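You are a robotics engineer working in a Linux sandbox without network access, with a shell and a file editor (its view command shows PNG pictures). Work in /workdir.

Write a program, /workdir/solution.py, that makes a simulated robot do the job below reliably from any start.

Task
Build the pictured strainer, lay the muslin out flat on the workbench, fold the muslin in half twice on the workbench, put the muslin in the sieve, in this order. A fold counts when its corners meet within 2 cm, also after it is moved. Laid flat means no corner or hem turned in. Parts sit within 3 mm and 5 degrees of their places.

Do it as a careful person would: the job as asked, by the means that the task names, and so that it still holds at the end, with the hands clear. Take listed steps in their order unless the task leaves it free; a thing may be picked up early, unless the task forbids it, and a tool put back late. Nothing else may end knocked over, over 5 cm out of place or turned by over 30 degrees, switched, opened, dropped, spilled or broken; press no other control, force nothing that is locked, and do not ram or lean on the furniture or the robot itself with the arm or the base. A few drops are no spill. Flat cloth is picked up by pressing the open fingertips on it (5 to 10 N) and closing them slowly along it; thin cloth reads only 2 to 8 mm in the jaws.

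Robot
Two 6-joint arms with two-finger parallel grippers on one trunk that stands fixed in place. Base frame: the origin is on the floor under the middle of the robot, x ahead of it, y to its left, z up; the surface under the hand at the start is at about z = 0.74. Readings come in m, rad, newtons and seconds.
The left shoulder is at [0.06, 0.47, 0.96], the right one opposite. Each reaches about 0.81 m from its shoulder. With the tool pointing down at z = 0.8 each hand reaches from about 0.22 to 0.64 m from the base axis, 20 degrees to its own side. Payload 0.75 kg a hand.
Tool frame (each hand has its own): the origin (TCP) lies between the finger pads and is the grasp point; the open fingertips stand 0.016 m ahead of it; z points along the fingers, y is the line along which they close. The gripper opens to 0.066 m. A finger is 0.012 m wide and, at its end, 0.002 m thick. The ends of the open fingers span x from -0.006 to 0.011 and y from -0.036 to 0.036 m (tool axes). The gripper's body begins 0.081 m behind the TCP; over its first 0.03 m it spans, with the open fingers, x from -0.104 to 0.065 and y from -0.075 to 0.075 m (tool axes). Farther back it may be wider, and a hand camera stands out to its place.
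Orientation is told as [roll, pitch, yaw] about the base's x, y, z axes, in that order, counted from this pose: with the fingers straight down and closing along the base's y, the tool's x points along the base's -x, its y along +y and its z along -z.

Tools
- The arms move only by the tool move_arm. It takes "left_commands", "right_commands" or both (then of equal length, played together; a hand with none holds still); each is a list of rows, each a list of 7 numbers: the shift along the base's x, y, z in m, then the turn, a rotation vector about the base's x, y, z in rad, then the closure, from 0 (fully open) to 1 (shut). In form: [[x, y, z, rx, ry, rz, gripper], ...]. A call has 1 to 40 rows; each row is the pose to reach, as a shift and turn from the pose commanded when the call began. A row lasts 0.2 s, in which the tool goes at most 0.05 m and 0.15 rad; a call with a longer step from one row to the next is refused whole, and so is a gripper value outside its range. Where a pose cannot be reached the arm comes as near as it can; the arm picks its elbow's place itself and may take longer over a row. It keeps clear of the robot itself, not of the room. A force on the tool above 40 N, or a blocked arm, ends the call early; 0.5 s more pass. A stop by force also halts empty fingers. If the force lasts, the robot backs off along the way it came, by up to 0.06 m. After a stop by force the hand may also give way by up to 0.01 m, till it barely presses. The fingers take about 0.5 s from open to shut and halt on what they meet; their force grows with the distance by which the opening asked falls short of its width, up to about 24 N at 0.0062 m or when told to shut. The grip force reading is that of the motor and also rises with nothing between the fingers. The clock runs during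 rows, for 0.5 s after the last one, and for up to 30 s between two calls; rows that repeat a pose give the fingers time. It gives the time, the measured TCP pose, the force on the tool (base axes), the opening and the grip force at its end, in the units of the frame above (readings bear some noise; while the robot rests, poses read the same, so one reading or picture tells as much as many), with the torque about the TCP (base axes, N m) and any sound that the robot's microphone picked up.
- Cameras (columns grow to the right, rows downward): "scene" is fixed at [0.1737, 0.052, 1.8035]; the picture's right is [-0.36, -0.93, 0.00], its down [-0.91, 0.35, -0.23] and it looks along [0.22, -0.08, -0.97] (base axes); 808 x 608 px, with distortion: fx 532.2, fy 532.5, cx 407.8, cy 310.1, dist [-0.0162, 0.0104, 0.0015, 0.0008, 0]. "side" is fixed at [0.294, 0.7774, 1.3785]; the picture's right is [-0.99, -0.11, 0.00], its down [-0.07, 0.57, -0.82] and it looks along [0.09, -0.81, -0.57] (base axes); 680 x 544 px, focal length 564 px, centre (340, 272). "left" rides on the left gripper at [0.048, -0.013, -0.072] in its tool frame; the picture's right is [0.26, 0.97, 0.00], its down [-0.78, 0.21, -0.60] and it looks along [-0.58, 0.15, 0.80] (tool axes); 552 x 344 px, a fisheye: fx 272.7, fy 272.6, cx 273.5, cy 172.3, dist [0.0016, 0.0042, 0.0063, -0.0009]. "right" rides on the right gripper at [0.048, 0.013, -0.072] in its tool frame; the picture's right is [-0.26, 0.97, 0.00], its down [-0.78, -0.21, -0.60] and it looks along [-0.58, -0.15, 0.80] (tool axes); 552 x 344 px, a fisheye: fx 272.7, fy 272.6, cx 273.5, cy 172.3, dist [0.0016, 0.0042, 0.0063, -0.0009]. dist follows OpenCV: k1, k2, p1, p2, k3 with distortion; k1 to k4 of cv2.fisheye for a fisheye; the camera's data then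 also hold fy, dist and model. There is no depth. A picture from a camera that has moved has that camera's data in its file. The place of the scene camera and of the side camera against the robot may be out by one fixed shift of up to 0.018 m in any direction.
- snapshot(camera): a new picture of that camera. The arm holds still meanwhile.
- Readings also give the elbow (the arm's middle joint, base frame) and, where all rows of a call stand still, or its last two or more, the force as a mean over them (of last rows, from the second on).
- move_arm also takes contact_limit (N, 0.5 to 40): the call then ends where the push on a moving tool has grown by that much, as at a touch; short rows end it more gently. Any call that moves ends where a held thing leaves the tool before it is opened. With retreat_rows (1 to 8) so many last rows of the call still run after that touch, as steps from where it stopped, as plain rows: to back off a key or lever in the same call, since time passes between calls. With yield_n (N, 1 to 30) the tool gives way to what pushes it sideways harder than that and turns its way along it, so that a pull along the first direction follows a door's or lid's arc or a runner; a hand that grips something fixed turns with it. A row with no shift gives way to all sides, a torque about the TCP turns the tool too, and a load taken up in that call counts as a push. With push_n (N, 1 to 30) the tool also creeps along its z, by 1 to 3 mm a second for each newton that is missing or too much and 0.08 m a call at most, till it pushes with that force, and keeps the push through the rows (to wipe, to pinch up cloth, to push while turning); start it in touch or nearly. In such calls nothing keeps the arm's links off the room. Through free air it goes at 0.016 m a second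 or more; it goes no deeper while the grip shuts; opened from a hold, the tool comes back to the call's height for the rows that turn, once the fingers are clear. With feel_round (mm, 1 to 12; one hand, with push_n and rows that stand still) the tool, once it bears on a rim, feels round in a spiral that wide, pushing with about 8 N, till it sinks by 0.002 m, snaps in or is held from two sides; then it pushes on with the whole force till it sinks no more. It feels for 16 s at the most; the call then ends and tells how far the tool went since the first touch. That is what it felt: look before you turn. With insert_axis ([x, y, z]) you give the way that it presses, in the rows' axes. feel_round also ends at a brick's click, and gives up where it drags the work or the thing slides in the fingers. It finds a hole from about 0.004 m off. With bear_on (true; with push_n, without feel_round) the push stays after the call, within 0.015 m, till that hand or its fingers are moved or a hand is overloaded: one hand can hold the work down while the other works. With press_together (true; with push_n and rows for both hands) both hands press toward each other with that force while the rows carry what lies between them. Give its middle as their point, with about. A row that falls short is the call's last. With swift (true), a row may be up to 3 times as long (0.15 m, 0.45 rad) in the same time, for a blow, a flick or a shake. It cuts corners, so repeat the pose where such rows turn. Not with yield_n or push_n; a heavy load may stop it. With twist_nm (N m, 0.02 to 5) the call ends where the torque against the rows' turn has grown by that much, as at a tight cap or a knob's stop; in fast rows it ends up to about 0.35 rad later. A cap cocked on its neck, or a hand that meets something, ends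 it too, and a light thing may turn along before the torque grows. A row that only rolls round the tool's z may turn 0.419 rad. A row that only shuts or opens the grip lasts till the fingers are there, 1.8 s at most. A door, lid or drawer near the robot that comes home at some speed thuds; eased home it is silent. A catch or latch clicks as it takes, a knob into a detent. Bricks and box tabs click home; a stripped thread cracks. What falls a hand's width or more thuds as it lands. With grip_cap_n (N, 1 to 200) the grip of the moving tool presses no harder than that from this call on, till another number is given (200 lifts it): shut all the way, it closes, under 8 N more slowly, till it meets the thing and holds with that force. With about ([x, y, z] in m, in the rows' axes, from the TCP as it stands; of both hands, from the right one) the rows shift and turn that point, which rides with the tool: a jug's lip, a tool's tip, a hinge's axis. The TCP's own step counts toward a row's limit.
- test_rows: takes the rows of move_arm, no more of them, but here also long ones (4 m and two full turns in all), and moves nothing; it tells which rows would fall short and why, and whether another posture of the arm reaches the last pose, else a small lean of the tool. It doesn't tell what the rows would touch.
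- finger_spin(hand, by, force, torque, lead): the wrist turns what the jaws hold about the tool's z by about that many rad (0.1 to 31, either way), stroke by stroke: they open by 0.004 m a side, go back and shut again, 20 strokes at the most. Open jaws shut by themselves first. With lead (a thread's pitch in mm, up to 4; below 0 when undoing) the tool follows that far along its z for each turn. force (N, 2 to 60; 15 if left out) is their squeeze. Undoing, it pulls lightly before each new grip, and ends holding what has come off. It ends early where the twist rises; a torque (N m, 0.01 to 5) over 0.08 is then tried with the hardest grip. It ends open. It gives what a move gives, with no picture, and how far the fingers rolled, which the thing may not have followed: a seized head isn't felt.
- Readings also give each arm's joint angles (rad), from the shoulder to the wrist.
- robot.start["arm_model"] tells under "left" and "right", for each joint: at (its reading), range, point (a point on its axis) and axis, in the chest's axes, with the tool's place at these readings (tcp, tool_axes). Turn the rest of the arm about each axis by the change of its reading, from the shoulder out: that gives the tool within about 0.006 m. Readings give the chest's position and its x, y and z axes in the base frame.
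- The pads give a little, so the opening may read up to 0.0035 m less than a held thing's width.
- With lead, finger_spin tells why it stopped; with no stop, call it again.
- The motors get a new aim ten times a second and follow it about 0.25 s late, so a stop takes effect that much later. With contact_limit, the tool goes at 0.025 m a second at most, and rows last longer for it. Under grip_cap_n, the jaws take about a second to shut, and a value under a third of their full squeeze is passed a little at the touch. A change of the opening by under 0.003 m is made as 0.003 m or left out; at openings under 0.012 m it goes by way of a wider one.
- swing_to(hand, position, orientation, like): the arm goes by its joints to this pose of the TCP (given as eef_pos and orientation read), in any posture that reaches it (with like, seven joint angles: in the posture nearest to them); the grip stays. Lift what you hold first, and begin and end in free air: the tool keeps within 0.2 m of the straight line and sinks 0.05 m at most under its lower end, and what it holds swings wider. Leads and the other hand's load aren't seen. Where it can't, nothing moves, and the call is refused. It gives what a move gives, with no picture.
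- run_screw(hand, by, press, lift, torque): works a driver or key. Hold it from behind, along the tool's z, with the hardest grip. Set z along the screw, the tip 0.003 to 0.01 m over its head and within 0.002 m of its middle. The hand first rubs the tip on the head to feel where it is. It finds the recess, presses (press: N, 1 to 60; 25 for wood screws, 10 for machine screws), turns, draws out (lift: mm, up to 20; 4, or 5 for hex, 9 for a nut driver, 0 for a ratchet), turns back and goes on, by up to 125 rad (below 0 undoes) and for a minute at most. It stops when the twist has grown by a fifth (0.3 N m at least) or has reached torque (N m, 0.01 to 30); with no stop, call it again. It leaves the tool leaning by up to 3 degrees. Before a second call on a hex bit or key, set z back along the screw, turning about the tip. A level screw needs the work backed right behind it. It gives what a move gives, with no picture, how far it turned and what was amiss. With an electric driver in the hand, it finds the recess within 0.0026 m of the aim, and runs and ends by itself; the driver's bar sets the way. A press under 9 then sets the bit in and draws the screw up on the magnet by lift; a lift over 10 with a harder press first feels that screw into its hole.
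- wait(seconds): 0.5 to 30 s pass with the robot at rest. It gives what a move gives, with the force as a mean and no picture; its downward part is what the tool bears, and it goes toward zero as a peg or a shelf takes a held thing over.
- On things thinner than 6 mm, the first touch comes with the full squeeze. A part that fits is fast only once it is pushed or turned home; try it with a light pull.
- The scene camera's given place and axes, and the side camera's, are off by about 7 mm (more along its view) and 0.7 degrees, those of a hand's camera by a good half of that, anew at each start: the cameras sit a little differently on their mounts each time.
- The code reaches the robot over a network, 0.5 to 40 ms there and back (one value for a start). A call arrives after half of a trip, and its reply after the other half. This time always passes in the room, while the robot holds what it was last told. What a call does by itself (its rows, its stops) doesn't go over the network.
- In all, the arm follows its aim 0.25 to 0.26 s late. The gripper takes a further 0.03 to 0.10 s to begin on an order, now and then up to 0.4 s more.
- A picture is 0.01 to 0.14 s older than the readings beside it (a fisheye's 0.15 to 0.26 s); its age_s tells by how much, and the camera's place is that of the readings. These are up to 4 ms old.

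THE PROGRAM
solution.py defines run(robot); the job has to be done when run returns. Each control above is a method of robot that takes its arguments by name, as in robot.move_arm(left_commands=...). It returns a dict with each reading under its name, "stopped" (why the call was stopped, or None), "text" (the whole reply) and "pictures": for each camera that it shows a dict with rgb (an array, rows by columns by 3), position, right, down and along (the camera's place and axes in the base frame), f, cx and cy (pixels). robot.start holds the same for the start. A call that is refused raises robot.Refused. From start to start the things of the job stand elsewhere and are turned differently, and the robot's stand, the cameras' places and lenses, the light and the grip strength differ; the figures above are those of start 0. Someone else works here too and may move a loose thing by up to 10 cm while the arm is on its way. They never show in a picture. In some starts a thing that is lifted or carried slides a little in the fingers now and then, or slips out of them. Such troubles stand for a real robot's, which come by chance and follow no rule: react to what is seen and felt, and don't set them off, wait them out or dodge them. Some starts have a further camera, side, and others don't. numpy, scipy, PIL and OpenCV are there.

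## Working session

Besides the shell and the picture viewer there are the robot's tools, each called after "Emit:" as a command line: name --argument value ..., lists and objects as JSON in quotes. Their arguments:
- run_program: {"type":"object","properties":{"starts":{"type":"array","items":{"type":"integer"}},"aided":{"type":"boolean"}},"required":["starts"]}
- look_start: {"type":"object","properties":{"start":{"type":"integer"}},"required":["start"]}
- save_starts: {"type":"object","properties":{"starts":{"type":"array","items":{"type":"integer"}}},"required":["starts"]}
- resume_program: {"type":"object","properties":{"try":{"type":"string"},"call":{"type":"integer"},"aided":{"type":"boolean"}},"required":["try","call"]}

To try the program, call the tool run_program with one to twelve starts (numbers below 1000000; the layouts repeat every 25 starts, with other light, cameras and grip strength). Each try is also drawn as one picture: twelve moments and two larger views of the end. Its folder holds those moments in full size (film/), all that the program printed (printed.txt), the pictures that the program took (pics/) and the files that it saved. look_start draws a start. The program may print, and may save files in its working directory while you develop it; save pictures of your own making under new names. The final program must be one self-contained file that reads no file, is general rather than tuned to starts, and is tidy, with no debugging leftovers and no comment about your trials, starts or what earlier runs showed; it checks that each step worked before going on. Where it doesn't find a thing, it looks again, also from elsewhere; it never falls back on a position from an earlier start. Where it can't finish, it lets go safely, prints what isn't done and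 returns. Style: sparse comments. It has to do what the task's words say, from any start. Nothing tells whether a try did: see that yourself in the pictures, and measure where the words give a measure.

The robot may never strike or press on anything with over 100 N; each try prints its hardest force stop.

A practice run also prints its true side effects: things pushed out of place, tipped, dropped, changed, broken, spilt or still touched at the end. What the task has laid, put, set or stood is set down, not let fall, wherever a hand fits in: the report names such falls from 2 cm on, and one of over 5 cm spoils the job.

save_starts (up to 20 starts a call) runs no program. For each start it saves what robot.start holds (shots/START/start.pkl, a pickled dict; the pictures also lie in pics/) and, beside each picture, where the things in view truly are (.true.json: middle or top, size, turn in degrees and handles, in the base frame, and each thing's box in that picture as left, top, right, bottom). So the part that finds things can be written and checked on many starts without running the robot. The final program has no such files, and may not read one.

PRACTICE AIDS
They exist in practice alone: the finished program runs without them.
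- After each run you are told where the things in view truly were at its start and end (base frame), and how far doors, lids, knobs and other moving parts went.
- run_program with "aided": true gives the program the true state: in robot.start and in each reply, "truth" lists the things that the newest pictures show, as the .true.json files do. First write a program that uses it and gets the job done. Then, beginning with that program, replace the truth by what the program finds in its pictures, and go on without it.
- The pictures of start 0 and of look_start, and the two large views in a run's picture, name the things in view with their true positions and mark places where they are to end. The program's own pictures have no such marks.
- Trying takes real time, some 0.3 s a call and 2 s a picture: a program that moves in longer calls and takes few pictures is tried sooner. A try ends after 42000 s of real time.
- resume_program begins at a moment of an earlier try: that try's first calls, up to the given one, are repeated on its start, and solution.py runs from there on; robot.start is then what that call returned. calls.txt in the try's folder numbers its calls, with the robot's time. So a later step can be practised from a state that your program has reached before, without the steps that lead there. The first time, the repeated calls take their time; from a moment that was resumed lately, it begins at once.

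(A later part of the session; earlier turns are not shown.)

```bash
cd /workdir; cat src/fold.py
```

```text
class Slip(Exception):
    pass


class Pinch:
    """Where the fingertips press, counted from the hem inward; how much lower the outer one stands; the force; the inner one's share of the closing."""

    def __init__(self, outer, inner, lower, force=7.0, share=0.0):
        self.inner, self.gap, self.rock, self.force, self.share = inner, inner - outer, -lower / (inner - outer), force, share


AT_HEM = [Pinch(-0.006, 0.024, 0.0006), Pinch(-0.007, 0.028, 0.0013), Pinch(-0.009, 0.038, 0.002)]
TOP_LAYER = [Pinch(0.01, depth, 0.0, 7.0, 0.5) for depth in (0.038, 0.044, 0.054)]
BOTH_LAYERS = [Pinch(-0.004, depth, 0.0003, 12.0) for depth in (0.034, 0.042)]


class Grip:
    """How a hand pinched the cloth: where, its lean, and its closing line's skew to the normal of the held edge."""

    def __init__(self, arm, T, p, e, normal):
        (yaw, tilt), bearing = yaw_and_tilt(T), arm.bearing(p)
        self.p, self.e, self.normal = p, e, normal
        self.skew = wrap(heading(e) - heading(normal))
        self.yaw, self.lean = bearing + wrap(yaw - bearing) - self.skew, tilt @ toward(yaw)

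    def face(self, normal):
        self.yaw, self.normal = self.yaw + wrap(heading(normal) - heading(self.normal)), normal

    def attitude(self, way=None):
        """Yaw and tilt that leave the cloth untwisted while it hangs, or while it runs from the fingers along a way."""
        if way is None:
            return self.yaw, self.lean * toward(self.yaw) + np.clip(self.skew, -1.2, 1.2) * turned(self.normal, np.pi / 2)
        skew = self.skew * np.sign(way @ self.normal)
        self.e = turned(way, np.clip(skew, -0.5, 0.5))
        return self.yaw + skew, self.lean * toward(self.yaw + skew)


class Scoop:
    """The left hand slanting along the bench's edge, so that its lower finger can dip beside it and pass under jutting cloth."""
    GAP, DIP, JUT = 0.06, 0.018, 0.021
    FINGER = np.array([[x * (0.0065 + 0.42 * back), y * (0.002 + 0.28 * back), -back] for x in (-1, 1) for y in (0, 1) for back in np.arange(0, 0.06, 0.002)])

    def __init__(self, ahead, yaw, slant, roll):
        self.R = spin(2, heading(ahead) + yaw) @ spin(1, roll) @ rot([-slant, 0, 0]) @ DOWN
        finger = self.FINGER @ self.R.T
        self.out = (finger[finger[:, 2] < self.DIP, :2] @ ahead).max() + 0.002
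        self.cost = 120 * max(self.out - 0.014, 0) + roll + 0.5 * abs(yaw - 0.5) - slant
        self.angles = np.round([yaw, slant, roll], 2)

    def pose(self, xy, height, opening=GAP):
        """The hand's pose with its lower fingertip at a place."""
        return frame(self.R, at(xy, BENCH + height) - self.R @ [0, opening / 2, TIP])


class Bench:
    """The free part of the bench: finds the muslin on it, and pinches, leads, drags and smooths it."""
    NEAR, FAR, EDGE, END = -0.232, 0.17, -0.12, -0.55
    BRINK, THICK = -0.239, 0.028

    def __init__(self, job):
        self.job, self.rig = job, job.rig
        self.left, self.right = job.rig.arms
        self.bench = job.board @ inv(BOARD_FROM_STAND)
        self.ahead, self.leftward = self.bench[:2, 0], self.bench[:2, 1]
        self.plan = Plan(self.bench[:2, 3] + [-0.34, -0.66], self.bench[:2, 3] + [0.28, -0.02], 0.001)
        u, w = self.local(self.plan.grid()).transpose(2, 0, 1)
        self.zone = (u > self.NEAR) & (u < self.FAR) & (w < self.EDGE) & (w > self.END)
        self.hands = Hands(self.rig, self.obstacles())
        self.home, self.grips = self.choose_home(), {}

    def world(self, uw):
        return apply(self.bench, at(uw, 0.0))[..., :2]

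    def local(self, xy):
        return apply(inv(self.bench), at(xy, 0.0))[..., :2]

    def strainer(self):
        tall = SEAT - BOARD + SIEVE_TALL
        points = [square(SIEVE, z, STEP, n=16).points for z in (tall, tall - 0.024, tall - 0.048, 0.02)]
        points += [[[a * 0.1, b * 0.1, z] for a, b in CORNERS for z in np.arange(0.03, 0.11, 0.015)]]
        return apply(self.job.stand, np.vstack(points))

    def obstacles(self):
        around = [np.linspace([self.NEAR, self.END, 0.045], [self.FAR, self.END, 0.045], 30), np.linspace([-0.18, -0.06, 0.012], [-0.18, 0.18, 0.012], 16)]
        around += [np.linspace([self.FAR + 0.02 + 0.3 * z, self.END, z], [self.FAR + 0.02 + 0.3 * z, 0.1, z], 40) for z in (0.05, 0.12, 0.19, 0.26)]
        return np.vstack([self.strainer(), apply(self.bench, np.vstack(around))])

    def choose_home(self):
        """Where the muslin's near left corner is to lie, so that both hands get to their places and the scene camera sees all of it."""
        u, w = np.meshgrid(np.arange(self.NEAR + 0.016, -0.16, 0.004), np.arange(self.END + SIDE + 0.04, self.EDGE - 0.02, 0.004))
        A = self.world(np.stack([u, w], -1).reshape(-1, 2))
        needs = (self.left, 0, 0.68), (self.left, SIDE * self.ahead, 0.775), (self.right, SIDE * self.ahead, 0.69)
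        spare = np.min([reach - norm(A + d - arm.shoulder[:2]) for arm, d, reach in needs], 0)
        eye, top = self.rig.scene_pose[:3, 3], self.strainer()
        shadow = self.local(eye + (top - eye) * (BENCH - eye[2]) / (top - eye)[:, 2:])[:, 1].min()
        return A[np.argmax(np.minimum(spare, 0) - 0.1 * norm(A - self.world([-0.19, -0.18])) - np.maximum(0.25 - A[:, 0], 0)
                           - 0.3 * np.clip(w.ravel() + 0.015 - shadow, 0, 0.03))]

    def follow_strainer(self):
        sieve, seen = find_sieve(self.rig.look(None, 'strainer'), SEAT)
        print('strainer', round(seen, 2), mm(self.local(sieve[:2, 3])), round(np.degrees(flat(sieve)[2] - flat(self.bench)[2])))
        if seen > 0.4:
            self.job.stand = level(flat(sieve), BOARD)
            self.hands.obstacles = self.obstacles()

    def make_room(self):
        """Pushes the strainer a little back on its board, by the socket of its near right leg, if the left hand has to lean past it."""
        arm, stand = self.right, self.job.stand
        way = unit(stand[:3, 0] + stand[:3, 1])
        length = min((0.048 - self.local(stand[:2, 3])[0]) / (way[:2] @ self.ahead), 0.1)
        if length > 0.015 and norm(self.home + 0.15 * self.ahead - self.left.shoulder[:2]) > 0.685:
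            socket = apply(stand, [-SOCKET, -SOCKET, 0.02]) - 0.0135 * way
            path = [arm.hold(socket + d * way + z * UP, lean=lean) for d, z, lean in ((-0.06, 0.22, 0.3), (-0.04, 0.12, 0.97), (-0.02, 0.03, 0.97), (-0.012, 0, 0.97))]
            self.rig.go(arm, *path, grip=1 - 0.02 / GAPE)
            self.rig.go(arm, arm.hold(socket + length * way, lean=0.97), step=0.006, gain=0)
            self.rig.go(arm, *path[::-1], self.job.rest(arm))
            self.follow_strainer()
            self.home = self.choose_home()

    def silhouette(self, view, height):
        clear = creamy(view) * (1 - cover(view, self.strainer()))
        mask = largest((self.plan.draw(view, BENCH + height, clear) > 0.5) & self.zone)
        bare = self.plan.draw(view, BENCH + height, green(view))
        return Patch(self.plan, mask, np.maximum(bare, ~self.zone)) if mask is not None and mask.sum() > 2000 else None

    def see(self, tag='', height=0.003):
        """The muslin from the scene camera, or from the right hand's if something hides a part of it."""
        patch = self.silhouette(self.rig.look(None, tag), height)
        if patch is None or np.sum(~patch.free) > 30:
            middle = self.home + SIDE / 2 * (self.ahead - self.leftward)
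            self.rig.go(self.right, peer(self.right, at(middle - 0.1 * toward(self.right.bearing(middle)), BENCH + 0.47), at(middle, BENCH)), step=0.048, grip=0.0)
            patch = self.silhouette(self.rig.look(self.right, 'overview'), height) or patch
        if patch is None:
            raise Failure('the muslin is not on the free part of the bench')
        return patch

    def close_up(self, arm, xy, tag='above'):
        view, plan = self.rig.look(arm, tag), Plan(xy - 0.06, xy + 0.06, 0.0005)
        cloth, bare = (plan.draw(view, BENCH + 0.002, layer * (1 - fingers(view))) for layer in (creamy(view), green(view)))
        mask = largest(cloth > 0.5)
        return Patch(plan, mask, bare) if mask is not None and mask.sum() > 400 else None

    def wish(self, arm, xy, height, yaw=None, lean=0.25, **options):
        """Fingertips over a place, leaning a little away from the other hand."""
        yaw = arm.bearing(xy) if yaw is None else yaw
        return Wish(at(xy, BENCH + height), yaw, lean * np.cos(yaw - self.facing(arm, xy)) * toward(yaw), **options)

    def facing(self, arm, xy):
        return heading(toward(arm.bearing(xy)) - 0.5 * arm.side * self.leftward)

    def visit(self, poses, height=0.07, **options):
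        """Takes empty hands to poses, over the top of whatever is in the way."""
        routes = {}
        for arm, T in poses.items():
            a, b = arm.tip, tip_of(T)
            path = self.local(a + np.linspace(0, 1, 20)[:, None] * (b - a))
            z = BENCH + (0.22 if np.any((path[:, 1] > -0.15) & (path[:, 0] > -0.2)) else height) * (norm((b - a)[:2]) > 0.06)
            routes[arm] = [at(a, max(a[2], z)), at(b, max(b[2], z))], T
        return self.hands.travel(routes, 0.048, **options)

    def withdraw(self, *arms):
        spots = {self.left: self.world([-0.25, 0.11]), self.right: self.world([-0.15, -0.58])}
        poses = self.hands.stances({arm: self.wish(arm, spots[arm], 0.25) for arm in arms or self.rig.arms})
        self.visit(poses, 0.1, grip=0.2)
        for arm, T in poses.items():
            if not arm.synced:
                self.rig.swing(arm, T)

    def aim(self, T, corner, depth):
        """T shifted to where the inner finger is to press near a corner, and the closing line into the cloth."""
        e = T[:2, 1] * np.sign(T[:2, 1] @ corner.inward + 1e-9)
        return shifted(T, at(corner.p + depth * unit(corner.inward + e) - tip_of(T)[:2], 0.0)), at(e, 0.0)

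    def grasps(self, corners, how):
        def work(T, corner):
            T, e = self.aim(T, corner, depth)
            return [shifted(rocked(T, e, how.rock), -d * e) for d in (how.gap / 2, how.share * how.gap)]

        wishes, depth = {}, how.inner
        for arm, c in corners.items():
            turn = np.clip(c.slant, -0.7, 0.7)
            p, facing = c.p + 0.7 * depth * turned(c.inward, turn / 2), self.facing(arm, c.p)
            yaw = facing + wrap(heading(c.inward) + turn - np.pi / 2 - facing, np.pi)
            wishes[arm] = self.wish(arm, p, 0, yaw, 0.0, level=True, turns=(-1.05 - turn, 1.05 - turn), flip=True, work=lambda T, c=c: work(T, c))
        return {arm: self.aim(T, corners[arm], depth) for arm, T in self.hands.stances(wishes, True).items()}

    def can_pinch(self, corners, how=AT_HEM[0]):
        try:
            return bool(self.grasps(corners, how))
        except Failure:
            return False

    def stroke(self, grasps, how, gaps, lift):
        """Presses the fingertips down while they shut or open through these gaps, one of them staying where it is."""
        gaps = np.r_[[gaps[0]] * 2, gaps, [gaps[-1]] * 3]
        poses = {arm: [shifted(rocked(T, e, how.rock), (g / 2 + how.share * (how.gap - g)) * (how.rock * UP - e)) for g in gaps] for arm, (T, e) in grasps.items()}
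        self.rig.move({arm: [shifted(way[0], z * UP) for z in (0.02, 0.005)] for arm, way in poses.items()}, 0.02, grip=1 - gaps[0] / GAPE)
        push = np.r_[0, 0.5, np.ones(len(gaps) - 3), 0.3][:, None] * -how.force * UP
        self.rig.play(poses, {arm: 1 - gaps / GAPE for arm in poses}, {arm: push for arm in poses}, dogged=True)
        self.rig.move({arm: [shifted(way[-1], lift * UP)] for arm, way in poses.items()}, 0.014, dogged=True, gain=0)

    def pinch(self, corners, how, box):
        """Finds each corner again from close by and pinches it; gives the corners as found."""
        grasps, found = self.grasps(corners, how), {}
        self.visit({arm: shifted(T, 0.03 * UP - 0.02 * at(T[:2, 2], 0.0) - 0.7 * how.inner * e) for arm, (T, e) in grasps.items()}, grip=0.2)
        for arm, corner in corners.items():
            near = self.close_up(arm, corner.p + 0.02 * corner.inward)
            found[arm] = near.confirm(corner) if near else corner
            T, e = grasps[arm] = self.aim(grasps[arm][0], found[arm], how.inner)
            offset = near.align(box, 0.012)[0] - box[0] if near and box is not None else 0
            self.grips[arm] = Grip(arm, T, tip_of(T)[:2] - offset, e[:2], turned(corner.inward, corner.slant))
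        self.stroke(grasps, how, np.linspace(how.gap, 0, 7), 0.016)
        dev_pinch(self, grasps, how)
        return found

    def holds(self, arm):
        return arm.grip == 1 and arm.width > DEV['thin']

    def take(self, corners, ways, box=None):
        for how in ways:
            if self.can_pinch(corners, how):
                corners = {arm: c for arm, c in self.pinch(corners, how, box).items() if not self.holds(arm)}
                if not corners:
                    return
                self.release(*corners)
        raise Slip

    def release(self, *arms):
        """Opens the hands away from the cloth, so that its tips fall outward."""
        plans = {}
        for arm in arms:
            outward, slant = at(unit(arm.pose[:2, 1]), 0.0) * -np.sign(arm.pose[:2, 1] @ self.grips[arm].e), abs(arm.pose[2, 1])
            track = np.array([(4, 0), (8, 0), (8, 0), (12, 10), (15, 40)]) + slant * np.array([(0, 5), (0, 10), (15, 12), (20, 0), (20, 0)])
            plans[arm] = [shifted(arm.pose, d * outward + z * UP) for d, z in track / 1000]
        self.rig.play(plans, {arm: [1 - 0.024 / GAPE] * 5 for arm in arms}, gain=0, dogged=True)

    def slide(self, places, gap=0.055, turn=0.0):
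        """Presses the right hand's fingertips on the cloth and slides it over the bench through some places, turning evenly on the way."""
        arm, start = self.right, places[0]
        steps = np.vstack([start] + [np.linspace(a, b, int(norm(b - a) / 0.013) + 2) for a, b in zip(places, places[1:])] + [places[-1]] * 2)
        moves = np.diff(steps, axis=0, prepend=[start])
        turns = turn * np.cumsum(norm(moves)) / (norm(moves).sum() + 1e-6)

        def way(T):
            return [level([*p, a]) @ level([*-start, 0]) @ T for p, a in zip(steps, turns)]

        T = self.hands.stances({arm: self.wish(arm, start, 0.001, heading(self.ahead) + 0.3 - turn, 0.0, level=True, turns=(-0.6, 1.2), work=lambda T: way(T)[::-2])})[arm]
        self.visit({arm: shifted(T, 0.04 * UP)}, grip=1 - gap / GAPE)
        self.rig.go(arm, shifted(T, 0.002 * UP), step=0.015)
        self.rig.play({arm: way(T)}, forces={arm: [-2 * UP, *at(150 * moves[1:-1], -5.0), -UP]}, dogged=True)
        if turn:
            self.rig.play({arm: [shifted(way(T)[-1], at(np.clip(places[-1] - arm.tip[:2], -0.01, 0.01), 0.0))] * 2}, forces={arm: [-4 * UP, -UP]}, dogged=True)
        print('  slide', len(places), mm(self.local(places[-1]) - self.local(start)), round(np.degrees(turn)), 'miss', mm(self.local(arm.tip[:2]) - self.local(places[-1])))
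        self.rig.go(arm, shifted(way(T)[-1], 0.04 * UP), step=0.015, dogged=True, gain=0)
< truncated lines 257-319 >
....ahead, length + 0.025), at(-self.leftward, 0.0)
        self.hoist({self.left: top, self.right: top + np.clip(norm(self.left.tip - self.right.tip), 0.19, 0.21) * across})
        span, short = self.stretch(), at(self.left.tip - top, 0.0)
        dev_hang(self)
        track = first + np.array([short + at((far - 0.01) * self.ahead, length), at(0.025 * self.ahead, 0.024), 0.012 * UP])
        self.lead({self.left: track, self.right: track + span * across}, self.ahead, 0.03)
        return span < SIDE - 0.005

    def drape(self, places):
        """Draws the lower half of the cloth up over the bench's edge; from these places it would hang down to home."""
        out = self.NEAR - 0.024 - self.local(self.home)[0]
        self.hoist({arm: p + at(out * self.ahead, 0.025) for arm, p in places.items()})
        track = [(out, -0.06), (0.05, -0.075), (0.11, -0.09), (SIDE / 2 + 0.012, -0.095), (SIDE / 2 + 0.004, 0.01 - SIDE / 2)]
        self.draw(places, self.ahead, track, None, 0.025)

    def spread(self, hand, ways):
        """Lays a heap out by two corners. Whichever corner hung lowest lies furthest away afterwards, and is next to the one at home."""
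        print('  spread', hand)
        for attempt in range(3):
            corners = self.see('heap', 0.01).corners()
            first = max(corners, key=lambda c: c.p @ (0.5 * self.leftward - 0.85 * self.ahead) + 0.012 * c.turn)
            seconds = sorted(corners, key=lambda c: c.p @ (self.leftward if hand > 0 else -self.ahead) - 0.004 * c.turn)
            if not hand:
                self.take({self.right: seconds[0]}, ways)
                self.rig.go(self.right, shifted(self.right.pose, 0.06 * UP))
                break
            for second in seconds[:3 if attempt and norm(first.p - self.home) < 0.035 else 1]:
                if self.can_pinch(self.pair(first, second, hand), ways[0]):
                    self.take_edge(self.pair(first, second, hand), None, ways)
                    return self.lay()
            self.slide([first.p + 0.022 * first.inward, self.home + 0.012 * (self.ahead - self.leftward)], 0.013)
        return False

    def iron(self, box, over=True):
        """Slides the cloth home, by way of letting its near half hang over the bench's edge; that undoes its tucks and pleats."""
        start, shift = box.mean(0) + 0.03 * over * self.ahead, self.home - box[0]
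        u, w = self.local(box + shift).T
        shift += np.clip(self.NEAR + 0.02 - u.min(), 0.008, 0.06) * self.ahead - np.clip(w.max() + 0.008 - self.EDGE, 0, 0.04) * self.leftward
        brink = self.world([self.NEAR + 0.04, self.local(start + shift)[1]])
        self.slide([start, *[brink] * (2 if over else 0), start + shift])

    def edge_from_home(self, patch, box, hand):
        """The corners at the ends of the near or of the left side, if the hands can pinch them."""
        tips = patch.tips(box)
        corners = self.pair(tips[0], tips[hand], hand)
        return corners if self.local(np.array([tips[0].p, tips[hand].p]))[:, 0].min() > self.NEAR + 0.004 and self.can_pinch(corners) else None

    def flatten(self, first=(1, AT_HEM)):
        """Works on the muslin until it lies flat; gives its near corners and its box."""
        spreads = itertools.chain([first], itertools.cycle([(-1, TOP_LAYER), (-1, TOP_LAYER), (0, TOP_LAYER), (1, AT_HEM)]))
        laid, slid, relays = False, False, 0
        for _ in range(60):
            patch = self.see('state')
            box, share = patch.square(self.leftward - self.ahead), patch.area / SIDE ** 2
            faults = np.maximum(patch.flaws(box) - 0.005, [patch.bluntness(tip) for tip in patch.tips(box)])
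            dev_state(self, patch, box, faults)
            near, left = (share > 0.78 and self.edge_from_home(patch, box, hand) for hand in (1, -1))
            if near and share > 0.9 and faults.max() < (0.007 if laid else min(0.01 + 0.002 * relays, 0.018)):
                return near, box
            try:
                if laid and share > 0.5 or share > 0.78 and not near and not slid:
                    over, laid, slid = laid, False, not laid
                    self.iron(box, over)
                    continue
                edge = relays % 5 < 4 and (relays % 2 and near or left or near)
                laid, slid, relays = False, False, relays + (share > 0.78)
                if edge:
                    print('  relay', 'A' if edge is near else 'B')
                    self.take_edge(edge)
                laid = self.lay() if edge else self.spread(*next(spreads))
            except Slip:
                print('  SLIP')
            self.put_down()
        raise Failure('the muslin does not lie flat')

    def land(self, box, spots, along, height, track=((0.04, 0.036), (0.012, 0.01), (0, 0))):
        """Sets the held edge down on the lower layer; spots are its places on that layer's box, which the hands' cameras follow."""
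        shifts = {arm: np.zeros(2) for arm in spots}
        for d, h in track:
            self.draw({arm: at(p + shifts[arm], height) for arm, p in spots.items()}, along, [(d, h)], along, 0.01 + 0.4 * d)
            for arm, p in spots.items():
                near = self.close_up(arm, p + shifts[arm], 'land')
                if near:
                    shifts[arm] = near.align(box + shifts[arm], 0.015)[0] - box[0]
            print('  land', *[mm(s @ self.bench[:2, :2]) for s in shifts.values()])

    def first_fold(self, corners, box):
        """Lifts the near edge, lays the lower half of the cloth down and the upper half back on it."""
        self.take_edge(corners, box)
        along, normal, width, length = *unit(box[[1, 3]] - box[0]), *norm(box[[1, 3]] - box[0])
        places = {arm: at(self.home - (grip.p - box[0]) @ along * self.leftward, (box[3] - grip.p) @ normal) for arm, grip in self.grips.items()}
        for _ in range(3):
            self.drape(places)
            hem = self.home + np.array([[0, 0], [width, 0], [width, 0.1], [0, 0.1]]) @ [-self.leftward, self.ahead]
            patch = self.silhouette(self.rig.look(None, 'half'), 0.003)
            hem = patch.align(hem, 0.04, 0.04, (3, 0, 1)) if patch else hem
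            flaws = patch.flaws(hem + [[0], [0], [0.1], [0.1]] * unit(hem[3] - hem[0]), 0.07)[:2] if patch else np.zeros(2)
            dev_half(self, hem, flaws)
            if flaws.max() < 0.014:
                break
        axes = unit(hem[[1, 3]] - hem[0])
        spots = {arm: hem[0] + [(self.home - p[:2]) @ self.leftward - 0.003, length - p[2] - 0.004] @ axes for arm, p in places.items()}
        self.land(hem, spots, axes[1], 0.012)
        dev_held(self)
        self.release(self.left, self.right)
        dev_tips(self, 'raw1')
        self.withdraw()

    def folded(self, width):
        """The cloth's silhouette and box, if it lies folded to this width."""
        patch = self.see('folded', 0.005)
        box = patch.quad(self.leftward - self.ahead)
        misfit = norm(np.roll(box, -1, 0) - box) - [width, SIDE / 2] * 2
        print('  folded', mm(misfit), mm(patch.flaws(box)), mm([patch.bluntness(tip) for tip in patch.tips(box)]))
        if np.abs(misfit).max() > 0.025:
            raise Slip
        return patch, box

    def second_fold(self, patch, box):
        """Lays the right end of the strip over on its left end."""
        arm = self.right
        along, normal = unit(box[1] - box[0]), turned(unit(box[2] - box[1]), np.pi / 2)
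        self.take({arm: patch.tip(box[1] + DEV['aside'] * unit(box[2] - box[1]), normal)}, BOTH_LAYERS, box)
        p = self.grips[arm].p
        spot = ((box[1] - p) @ along + 0.003) * along + cross(along, p - box[1]) * unit(box[3] - box[0])
        self.draw({arm: at(p, 0.0)}, -along, DEV['track'], along, 0.015)
        dev_hang(self)
        seen = self.silhouette(self.rig.look(None, 'half'), 0.003)
        stub = box[[0, 0, 3, 3]] + [[0], [0.1], [0.1], [0]] * along
        stub = seen.align(stub, 0.025, 0.04, (2, 3, 0)) if seen else stub
        print('  stub', mm(self.local(stub[0]) - self.local(box[0])))
        self.land(stub, {arm: stub[0] + spot}, along, 0.02, ((0.04, 0.016), (0.012, 0.014), (0, 0.012), (0, 0)))
        dev_tips(self, 'held2')
        self.release(arm)
        self.rig.look(arm, 'released')
        self.withdraw(arm)

    def plan_scoop(self, w):
        """The best way to scoop under a hem that crosses the bench's edge at w."""
        arm, angles = self.left, np.mgrid[-0.2:0.61:0.1, 0.45:0.91:0.075, 0:0.51:0.05].reshape(3, -1).T
        for scoop in sorted((Scoop(self.ahead, *a) for a in angles), key=lambda scoop: scoop.cost):
            outer, inner, last = self.world([[self.BRINK - scoop.out - 0.003, w + d] for d in (0.016, -0.03)] + [[self.BRINK, w - 0.036]])
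            poses = [scoop.pose(outer, 0.02), scoop.pose(outer, -scoop.DIP), scoop.pose(inner, -scoop.DIP), scoop.pose(last, 0.003, 0)]
            body = np.vstack([apply(T, HAND_CORNERS[16:]) for T in poses])
            if (body[:, 0].min() > 0.145 and body[:, 2].min() > BENCH + 0.008
                    and all(arm.reaches(T, 0.01) and np.isfinite(arm.awkward(T[None, :3, :3], T[None, :3, 3])) and gap_to(T, self.hands.obstacles) > 0.002 for T in poses)
                    and self.rig.allows(arm, [shifted(poses[0], 0.2 * UP), *poses[1:]])):
                print('  stance', scoop.angles, mm(scoop.out))
                return scoop
        raise Failure('there is no room to pick the folded muslin up')

    def see_brink(self, w):
        """Where the left hand's camera has the bench's edge and a hem that crosses it near w, and how far the cloth juts."""
        view = self.rig.look(self.left, 'brink')
        eye, (u, v) = at(self.local(view.eye), view.eye[2] - BENCH), np.mgrid[-0.045:0.025:0.0005, 0.03:-0.06:-0.0005]
        pixels = view.project(at(self.world(np.stack([self.BRINK + u, w + v], -1)), BENCH + 0.001))
        cloth, bare, light = (sample(np.float32(layer), pixels) for layer in (creamy(view), green(view), tints(view)[..., 2]))
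        hem = np.argmax(np.cumsum(0.5 - cloth[88:108].mean(0)))
        beside = bare[:, max(hem - 30, 0):max(hem - 6, 1)] > 0.5
        if not 8 < hem < 130 or beside.mean() < 0.1:
            raise Slip
        under = self.BRINK + u[np.argmax(np.cumsum(0.5 - beside.mean(1))), 0]
        brink = eye[0] + (under - eye[0]) * (1 + self.THICK / eye[2])
        rises = ndimage.gaussian_filter((light - 0.3 * bare)[:, hem + 16:hem + 44], 1.5, order=(1, 0))
        end = self.BRINK + np.median(u[np.argmax(rises, 0), 0])
        print('  brink', mm([brink - self.BRINK, v[0, hem], brink - end]), '#', view.number)
        return np.array([brink, w + v[0, hem]]), brink - end

    def shove(self, box, goal):
        """Slides the cloth from a box to another near the bench's edge, pressing so far off its middle that it turns by itself."""
        shift, turn, (along, normal) = (goal - box).mean(0), wrap(heading(goal[1] - goal[0]) - heading(box[1] - box[0])), unit(box[[1, 3]] - box[0])
        aside = np.clip((0.27 * norm(box[2] - box[0])) ** 2 * turn / min(shift @ normal, -0.005), *np.array([-0.27, 0.27]) * norm(box[1] - box[0]))
        start = box[:2].mean(0) + 0.05 * normal + aside * along
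        self.slide([start, goal[0] + turned(start - box[0], turn)], 0.05, turn + 1e-6)

    def jut(self, box, scoop, w):
        """Slides the cloth till its near left corner juts over the bench's edge; gives its box and where its left side crosses that edge."""
        slant = np.clip((self.EDGE - w) / norm(box[3] - box[0]), 0.12, 0.25)
        corner = self.world([self.BRINK - scoop.JUT - 0.012 * slant, w - scoop.JUT * slant])
        for attempt in range(4):
            goal = corner + turned(box - box[0], slant + heading(-self.leftward) - heading(box[1] - box[0]))
            self.shove(box, goal)
            patch, box = self.silhouette(self.rig.look(None, 'jut'), 0.004), goal
            for reach in (0.025, 0.01) if patch else ():
                box = patch.align(box, reach, 0.1, (1, 2, 3))
            print('  jutted', mm(self.local(box[0]) - self.local(corner)), round(np.degrees(heading(box[1] - box[0]) - heading(-self.leftward))), '#', len(LOG))
            self.visit({self.left: scoop.pose(self.world([self.BRINK - 0.012, w + 0.016]), 0.025)}, grip=1 - scoop.GAP / GAPE)
            spot, jut = self.see_brink(w)
            if abs(jut - scoop.JUT) < 0.004 + 0.001 * attempt:
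                return box, spot - [0, scoop.out * slant]
            corner += ((box[0] - corner) @ self.ahead + jut - scoop.JUT) * self.ahead
            self.withdraw(self.left)
        raise Slip

    def scoop(self, box, deep=0.026):
        """Takes the four loose corners by their faces, with one finger passing under them all."""
        arm, w = self.left, self.local(self.home)[1]
        scoop = self.plan_scoop(w)
        (box, spot), out, dip, gap = self.jut(box, scoop, w), scoop.out, scoop.DIP, scoop.GAP
        track = [(out, 0.012, h) for h in (0.005, -0.01, -dip, -dip)] + [(out, d, -dip) for d in np.linspace(0.004, -deep, 4)]
        track += [(u, -deep - d, h) for u, d, h in ((out - 0.001, 0.001, -0.012), (0.011, 0.002, -0.005), (0.009, 0.005, 0.002), (0.005, 0.007, 0.005))]
        gaps = np.r_[[gap] * len(track), np.linspace(gap, 0, 8), 0, 0]
        poses = [scoop.pose(self.world(spot + [-u, d]), h, g) for (u, d, h), g in zip(track + track[-1:] * 10, gaps)]
        self.rig.play({arm: poses[:4]}, gain=0, dogged=True)
        dev_low(self, spot)
        self.rig.play({arm: poses[4:8]}, gain=0, dogged=True)
        dev_low(self, spot)
        self.rig.play({arm: poses[8:]}, {arm: 1 - gaps[8:] / GAPE}, gain=0, dogged=True)
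        dev_scooped(self)
        if arm.width < DEV['thin']:
            raise Slip
        self.grips[arm] = Grip(arm, arm.pose, box[0] + [0.017, 0.014] @ unit(box[[1, 3]] - box[0]), -unit(arm.pose[:2, 1]), unit(box[2] - box[0]))

    def carry(self):
        """Lifts the packet by its loose corners and lays it in the sieve."""
        arm, length, mesh = self.left, SIDE / np.sqrt(2) - 0.024, SEAT + MESH - BENCH
        way = unit(self.ahead - self.leftward)
        way = max(unit(np.array(CORNERS) @ self.job.stand[:2, :2].T), key=lambda d: d @ way)
        self.draw({arm: at(arm.tip, 0.0)}, way, [(0.025, 0.05), (0.05, 0.12), (0.06, length), (0.03, mesh + length + 0.06)], None, 0.025)
        dev_tips(self, 'up')
        self.grips[arm].face(way)
        end = {arm: at(self.job.stand[:2, 3] - (length / 2 - 0.018) * way - 0.006 * turned(way, np.pi / 2) - 0.014 * self.leftward, mesh)}
        self.draw(end, way, [(length + 0.02, length + 0.06), (length + 0.02, length + 0.02)])
        side(self.rig, 'hang')
        self.draw(end, way, [(length + 0.015, length), (length - 0.015, length - 0.012), (0.35 * length, 0.5 * length), (0, 0.012)], way, 0.02)
        self.rig.look(arm, 'laid')
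        dev_tips(self, 'down')
        self.release(arm)
```

```bash
cd /workdir; sed -n 254,322p src/fold.py; cat src/cloth.py; cat src/exp28.py
```

```text
            self.rig.play({arm: [shifted(way(T)[-1], at(np.clip(places[-1] - arm.tip[:2], -0.01, 0.01), 0.0))] * 2}, forces={arm: [-4 * UP, -UP]}, dogged=True)
        print('  slide', len(places), mm(self.local(places[-1]) - self.local(start)), round(np.degrees(turn)), 'miss', mm(self.local(arm.tip[:2]) - self.local(places[-1])))
        self.rig.go(arm, shifted(way(T)[-1], 0.04 * UP), step=0.015, dogged=True, gain=0)
        self.withdraw(arm)

    def lead(self, tracks, way=None, step=0.035, **options):
        """Leads hands that hold cloth through places over the bench; at the end the cloth hangs, or runs along a way."""
        ends = self.hands.stances({arm: Wish(track[-1] + BENCH * UP, *self.grips[arm].attitude(way)) for arm, track in tracks.items()})
        self.hands.travel({arm: ([p + BENCH * UP for p in track[:-1]], ends[arm]) for arm, track in tracks.items()}, step, **options)
        if not all(map(self.holds, tracks)):
            raise Slip

    def draw(self, starts, along, track, way=None, step=0.03):
        """Leads hands from their starts through steps along a direction and up."""
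        self.lead({arm: [p + at(d * along, h) for d, h in track] for arm, p in starts.items()}, way, step)

    def hoist(self, places):
        """Lifts the held cloth to hang from some places, and lets it come to rest."""
        self.lead({arm: [at(arm.tip, max(arm.tip[2] - BENCH, 0.03)), at(0.6 * arm.tip + 0.4 * p, 0.7 * p[2]), p] for arm, p in places.items()}, rest=4)

    def put_down(self):
        """Draws whatever still hangs from a hand out over the bench toward home, and lets go."""
        arms, diagonal = [arm for arm in self.rig.arms if self.holds(arm)], unit(self.ahead - self.leftward)
        if any(arm.tip[2] > BENCH + 0.045 for arm in arms):
            arm, other = arms[-1], self.rig.other(arms[-1])
            self.rig.jaws({other: 0.04})
            self.withdraw(other)
            track = [arm.tip + 0.05 * UP] + [at(self.home + d * diagonal, BENCH + h) for d, h in ((0.24, 0.37), (0.24, 0.3), (0.04, 0.04))]
            self.hands.travel({arm: (track, self.hands.stances({arm: self.wish(arm, self.home + 0.022 * diagonal, 0.015)})[arm])}, 0.035)
            arms = [arm]
        if arms:
            self.release(*arms)
        self.withdraw()


class Folder(Bench):
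    def pair(self, first, second, hand):
        """Corners for the left and the right hand; hand is 1 if the cloth lies to the left of the edge between them."""
        return {self.left: first.slanted(hand * np.pi / 4), self.right: second.slanted(-hand * np.pi / 4)}

    def take_edge(self, corners, box=None, ways=AT_HEM):
        self.take(corners, ways, box)
        for grip in self.grips.values():
            grip.face(np.sign(corners[self.left].slant) * self.ahead)

    def stretch(self):
        """Draws the hanging cloth taut, moving the right hand out until it trails its command; gives the span to keep."""
        arm, start = self.right, self.right.pose
        room = min(self.local(arm.tip)[1] - self.END - 0.03, 0.36 - norm(self.left.tip - arm.tip))
        for d in np.arange(0.02, room, 0.02):
            self.rig.go(arm, shifted(start, at(-d * self.leftward, 0.0)), step=0.014, gain=0)
            lag = d + (arm.pose - start)[:2, 3] @ self.leftward
            DEV.setdefault('lags', []).append(int(mm(lag)))
            if not all(map(self.holds, self.rig.arms)):
                raise Slip
            if lag > 0.006:
                break
        print('  stretch', DEV.pop('lags', ''), mm(norm(self.left.tip - arm.tip)))
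        return norm(self.left.tip - arm.tip) - 0.004

    def lay(self):
        """Hangs the cloth from both hands and draws it out over the bench toward the robot; tells whether they held a hem."""
        first, length = at(self.home + 0.02 * self.ahead - 0.012 * self.leftward, 0.0), SIDE - 0.018
        far = max([length] + [d for d in length + np.arange(0, 0.07, 0.005) if norm(first[:2] + d * self.ahead - self.left.shoulder[:2]) < 0.8
                              and self.local(first)[0] + d < self.FAR - 0.03])
        top, across = first + at(far * self.ahead, length + 0.025), at(-self.leftward, 0.0)
        self.hoist({self.left: top, self.right: top + np.clip(norm(self.left.tip - self.right.tip), 0.19, 0.21) * across})
        span, short = self.stretch(), at(self.left.tip - top, 0.0)
        dev_hang(self)


SIDE = 0.272


def cross(a, b):
    return a[..., 0] * b[..., 1] - a[..., 1] * b[..., 0]


def turned(v, a):
    return v @ spin(2, a)[:2, :2].T


def line_through(points):
    fit = cv2.fitLine(np.float32(points * 1000), cv2.DIST_L1, 0, 0.01, 0.01).ravel().astype(float)
    return fit[2:] / 1000, fit[:2]


def meeting(first, second):
    (p, d), (q, e) = first, second
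    return p + d * cross(q - p, e) / (cross(d, e) or 1e-9)


def creamy(view):
    """How much each pixel looks like the muslin rather than the bench, the wood or the robot."""
    a, b, light = tints(view).transpose(2, 0, 1)
    return ramp(a, 0.04, 0.18) * ramp(a - 0.5 * b, 0.44, 0.36) * ramp(light - 3 * b, -1.1, -0.7)


def green(view):
    return ramp(tints(view)[..., 0], 0.13, 0.07)


def largest(mask):
    labels, n = ndimage.label(cv2.morphologyEx(mask.astype(np.uint8), cv2.MORPH_OPEN, np.ones((3, 3), np.uint8)))
    return ndimage.binary_fill_holes(labels == 1 + np.argmax(np.bincount(labels.ravel())[1:])) if n else None


class Corner:
    """A point of a silhouette, the direction into the cloth, the outline's turn there, and the slant at which to pinch it."""

    def __init__(self, p, inward, turn=np.pi / 2, slant=0.0):
        self.p, self.inward, self.turn, self.slant = p, inward, turn, slant

    def slanted(self, slant):
        return Corner(self.p, self.inward, self.turn, slant)


class Patch:
    """The muslin's silhouette, as an anticlockwise line of points a millimetre apart; free marks those beside bare bench."""

    def __init__(self, plan, mask, bare):
        self.plan, self.mask, self.bare, self.area = plan, np.float32(mask), np.float32(bare * ~mask), mask.sum() * plan.step ** 2
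        self.middle = plan.world(np.argwhere(mask).mean(0)[::-1])
        rim = max(cv2.findContours(mask.astype(np.uint8), cv2.RETR_EXTERNAL, cv2.CHAIN_APPROX_NONE)[0], key=len)[:, 0]
        rim = ndimage.gaussian_filter1d(plan.world(rim), 1.5, axis=0, mode='wrap')
        rim = rim if cross(rim, np.roll(rim, -1, 0)).sum() > 0 else rim[::-1]
        rim = np.vstack([rim, rim[:1]])
        run = np.r_[0, np.cumsum(norm(np.diff(rim, axis=0)))]
        self.rim = np.stack([np.interp(np.arange(0, run[-1], 0.001), run, rim[:, k]) for k in (0, 1)], -1)
        self.along = unit(np.roll(self.rim, -4, 0) - np.roll(self.rim, 4, 0))
        outside = self.rim + 0.005 * self.along[:, ::-1] * [1, -1]
        self.free = sample(self.bare, plan.cell(outside)[None], cv2.BORDER_CONSTANT)[0] > 0.5

    def corners(self, n=15, least=0.5):
        back, ahead = np.roll(self.rim, n, 0) - self.rim, np.roll(self.rim, -n, 0) - self.rim
        turn = np.arctan2(cross(-back, ahead), np.sum(-back * ahead, -1))
        peaks = np.flatnonzero((turn == ndimage.maximum_filter1d(turn, 2 * n - 5, mode='wrap')) & (turn > least))
        return [Corner(self.rim[i], unit(unit(back[i]) + unit(ahead[i])), turn[i]) for i in peaks]

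    def edge(self, a, b, reach, trim=0.15):
        """The points of the outline that run along the middle of a line."""
        way = unit(b - a)
        share = (self.rim - a) @ way / norm(b - a)
        return self.rim[self.free & (np.abs(share - 0.5) < 0.5 - trim) & (np.abs(cross(way, self.rim - a)) < reach) & (self.along @ way > 0.8)]

    def quad(self, first):
        """Where the four sides would meet if they ran on straight, anticlockwise from the corner that lies furthest one way."""
        box = cv2.boxPoints(cv2.minAreaRect(np.float32(self.rim * 1000))).astype(float) / 1000
        box = box if cross(box[1] - box[0], box[2] - box[1]) > 0 else box[::-1]
        box, lines = np.roll(box, -np.argmax(box @ first), 0), []
        for a, b in zip(box, np.roll(box, -1, 0)):
            points = self.edge(a, b, 0.05)
            lines.append(line_through(points if len(points) > 30 else np.array([a, b])))
        return np.array([meeting(lines[k], lines[k - 1]) for k in range(4)])

    def square(self, first):
        """The square that the cloth would fill if it lay flat, anticlockwise from the corner that lies furthest one way."""
        rim, out = self.rim[::3], self.along[::3, ::-1] * [1, -1]

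        def place(axis):
            s = rim @ axis
            ends = s.min() + SIDE / 2, s.max() - SIDE / 2
            middles = np.arange(min(ends) - 0.02, max(ends) + 0.02, 0.002)
            beyond = np.abs(s - middles[:, None]) - SIDE / 2
            score = np.sum((np.abs(out @ axis) > 0.97) * (1 - 0.2 * out @ first) * np.exp(-(beyond / 0.004) ** 2) - (beyond > 0.007), 1)
            return score.max(), middles[np.argmax(score)] * axis

        angles = np.radians(np.arange(180))
        scores, middles = zip(*map(place, toward(angles).T))
        k = np.argmax(np.add(scores[:90], scores[90:]))
        middle, axes = middles[k] + middles[k + 90], SIDE / 2 * toward(angles[[k, k + 90]]).T

        def shape(x):
            return np.array([[1 + x[3], x[5] + x[2]], [x[5] - x[2], 1 + x[4]]]) @ axes

        def beyond(x):
            return (np.abs((rim - middle - x[:2]) @ inv(shape(x))).max(1) - 1) * SIDE / 2

        x, _ = solve(beyond, np.zeros(6), [0.01, 0.01, 0.05, 0.01, 0.01, 0.006], np.full(len(rim), 8e3), 0.005)
        box = middle + x[:2] + np.array([[1, 1], [-1, 1], [-1, -1], [1, -1]]) @ shape(x)
        return np.roll(box, -np.argmax(box @ first), 0)

    def align(self, box, reach, turn=1e-4, sides=(0, 1, 2, 3)):
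        """A box moved so that some of its sides lie on the outline."""
        rows, misses, middle = [np.zeros(3)], [0.0], box.mean(0)
        for k in sides:
            points, normal = self.edge(box[k], box[k - 3], reach, 0.07), turned(unit(box[k - 3] - box[k]), np.pi / 2)
            rows += [[*normal, cross(p - middle, normal)] for p in points]
            misses += list((points - box[k]) @ normal)
        x, rows = np.zeros(3), np.array(rows)
        for scale in (reach, 0.005):
            x, _ = solve(lambda x: rows @ x - misses, x, [reach / 2, reach / 2, turn], np.full(len(rows), 2e4), scale)
        return middle + x[:2] + turned(box - middle, x[2])

    def flaws(self, box, reach=SIDE / 2):
        """For each corner of a box, the side of a square as large as what the cloth lacks or has too much near it."""
        cells = np.stack(np.meshgrid(*[np.arange(-0.02, reach, 0.001)] * 2), -1)
        depth, out = cells.min(-1), []
        for k, p in enumerate(box):
            sides = box[[k - 1, k - 3]] - p
            filled, bare = (sample(layer, self.plan.cell(p + cells @ unit(sides))) for layer in (self.mask, self.bare))
            wrong = bare * (depth > 0.003 + 0.02 * cells.max(-1)) + filled * (depth < -0.005)
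            out.append(0.001 * np.sqrt(np.sum(wrong * np.all(cells < norm(sides) / 2, -1))))
        return np.array(out)

    def tip(self, p, inward):
        """The outermost point of the outline along a line through p."""
        return Corner(self.rim[np.argmin((self.rim - p) @ inward + 0.7 * np.abs(cross(inward, self.rim - p)))], inward)

    def tips(self, quad):
        return [self.tip(p, unit(unit(quad[k - 1] - p) + unit(quad[k - 3] - p))) for k, p in enumerate(quad)]

    def bluntness(self, corner):
        """How far a corner stays short of where the hems on either side of it would meet."""
        around = np.roll(self.rim, -np.argmin(norm(self.rim - corner.p)), 0)
        return (corner.p - meeting(line_through(around[18:50]), line_through(around[-50:-18]))) @ corner.inward

    def confirm(self, corner):
        """A corner from another picture, as this one has it if it shows it well."""
        seen = self.tip(corner.p, corner.inward)
        around = np.argmin(norm(self.rim - seen.p)) + np.arange(-5, 6)
        close = norm(seen.p - corner.p) < (0.012 if corner.turn == np.pi / 2 else 0.006)
        return Corner(seen.p, corner.inward, corner.turn, corner.slant) if close and self.free[around % len(self.free)].mean() > 0.7 else corner

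def run(robot):
    job=Job(robot);rig=job.rig
    job.calibrate();save_state(job)
    b=Builder(job)
    try: b.legs();b.sieve()
    except Failure as e:
        print('FAIL',e);return
    save_state(job,'built.pkl');print('built',round(rig.clock))
    f=Folder(job);print('home',mm(f.local(f.home)));DEV['limit']=rig.clock+380
    try:
        f.make_room();f.withdraw();first=(1,AT_HEM)
        for k in range(3):
            try:
                f.first_fold(*f.flatten(first));first=(1,TOP_LAYER)
                f.iron(f.folded(SIDE)[1]);dev_tips(f,'iron1')
                patch,box=f.folded(SIDE);dev_inspect(f,box,{f.left:0,f.right:1},'inspect1')
                f.second_fold(patch,box);dev_tips(f,'fold2');first=(0,TOP_LAYER)
                patch,box=f.folded(SIDE/2);dev_inspect(f,box,{f.right:0},'inspect2')
                f.scoop(box);f.carry();rig.look(f.left,'inspect3');f.withdraw();dev_tips(f,'end');trace_build('  end', dev_sieve(None, rig.look()), [dev_leg(None, None, c)[1:] for c in CORNERS])
                return
            except Slip as e:
                import traceback;print('SLIP',traceback.extract_tb(e.__traceback__)[-1].name);f.put_down()
                if rig.clock>DEV['limit']-150: return
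    except Exception as e:
        import traceback;print('FAIL',repr(e),[(x.name,x.lineno) for x in traceback.extract_tb(e.__traceback__)])
```

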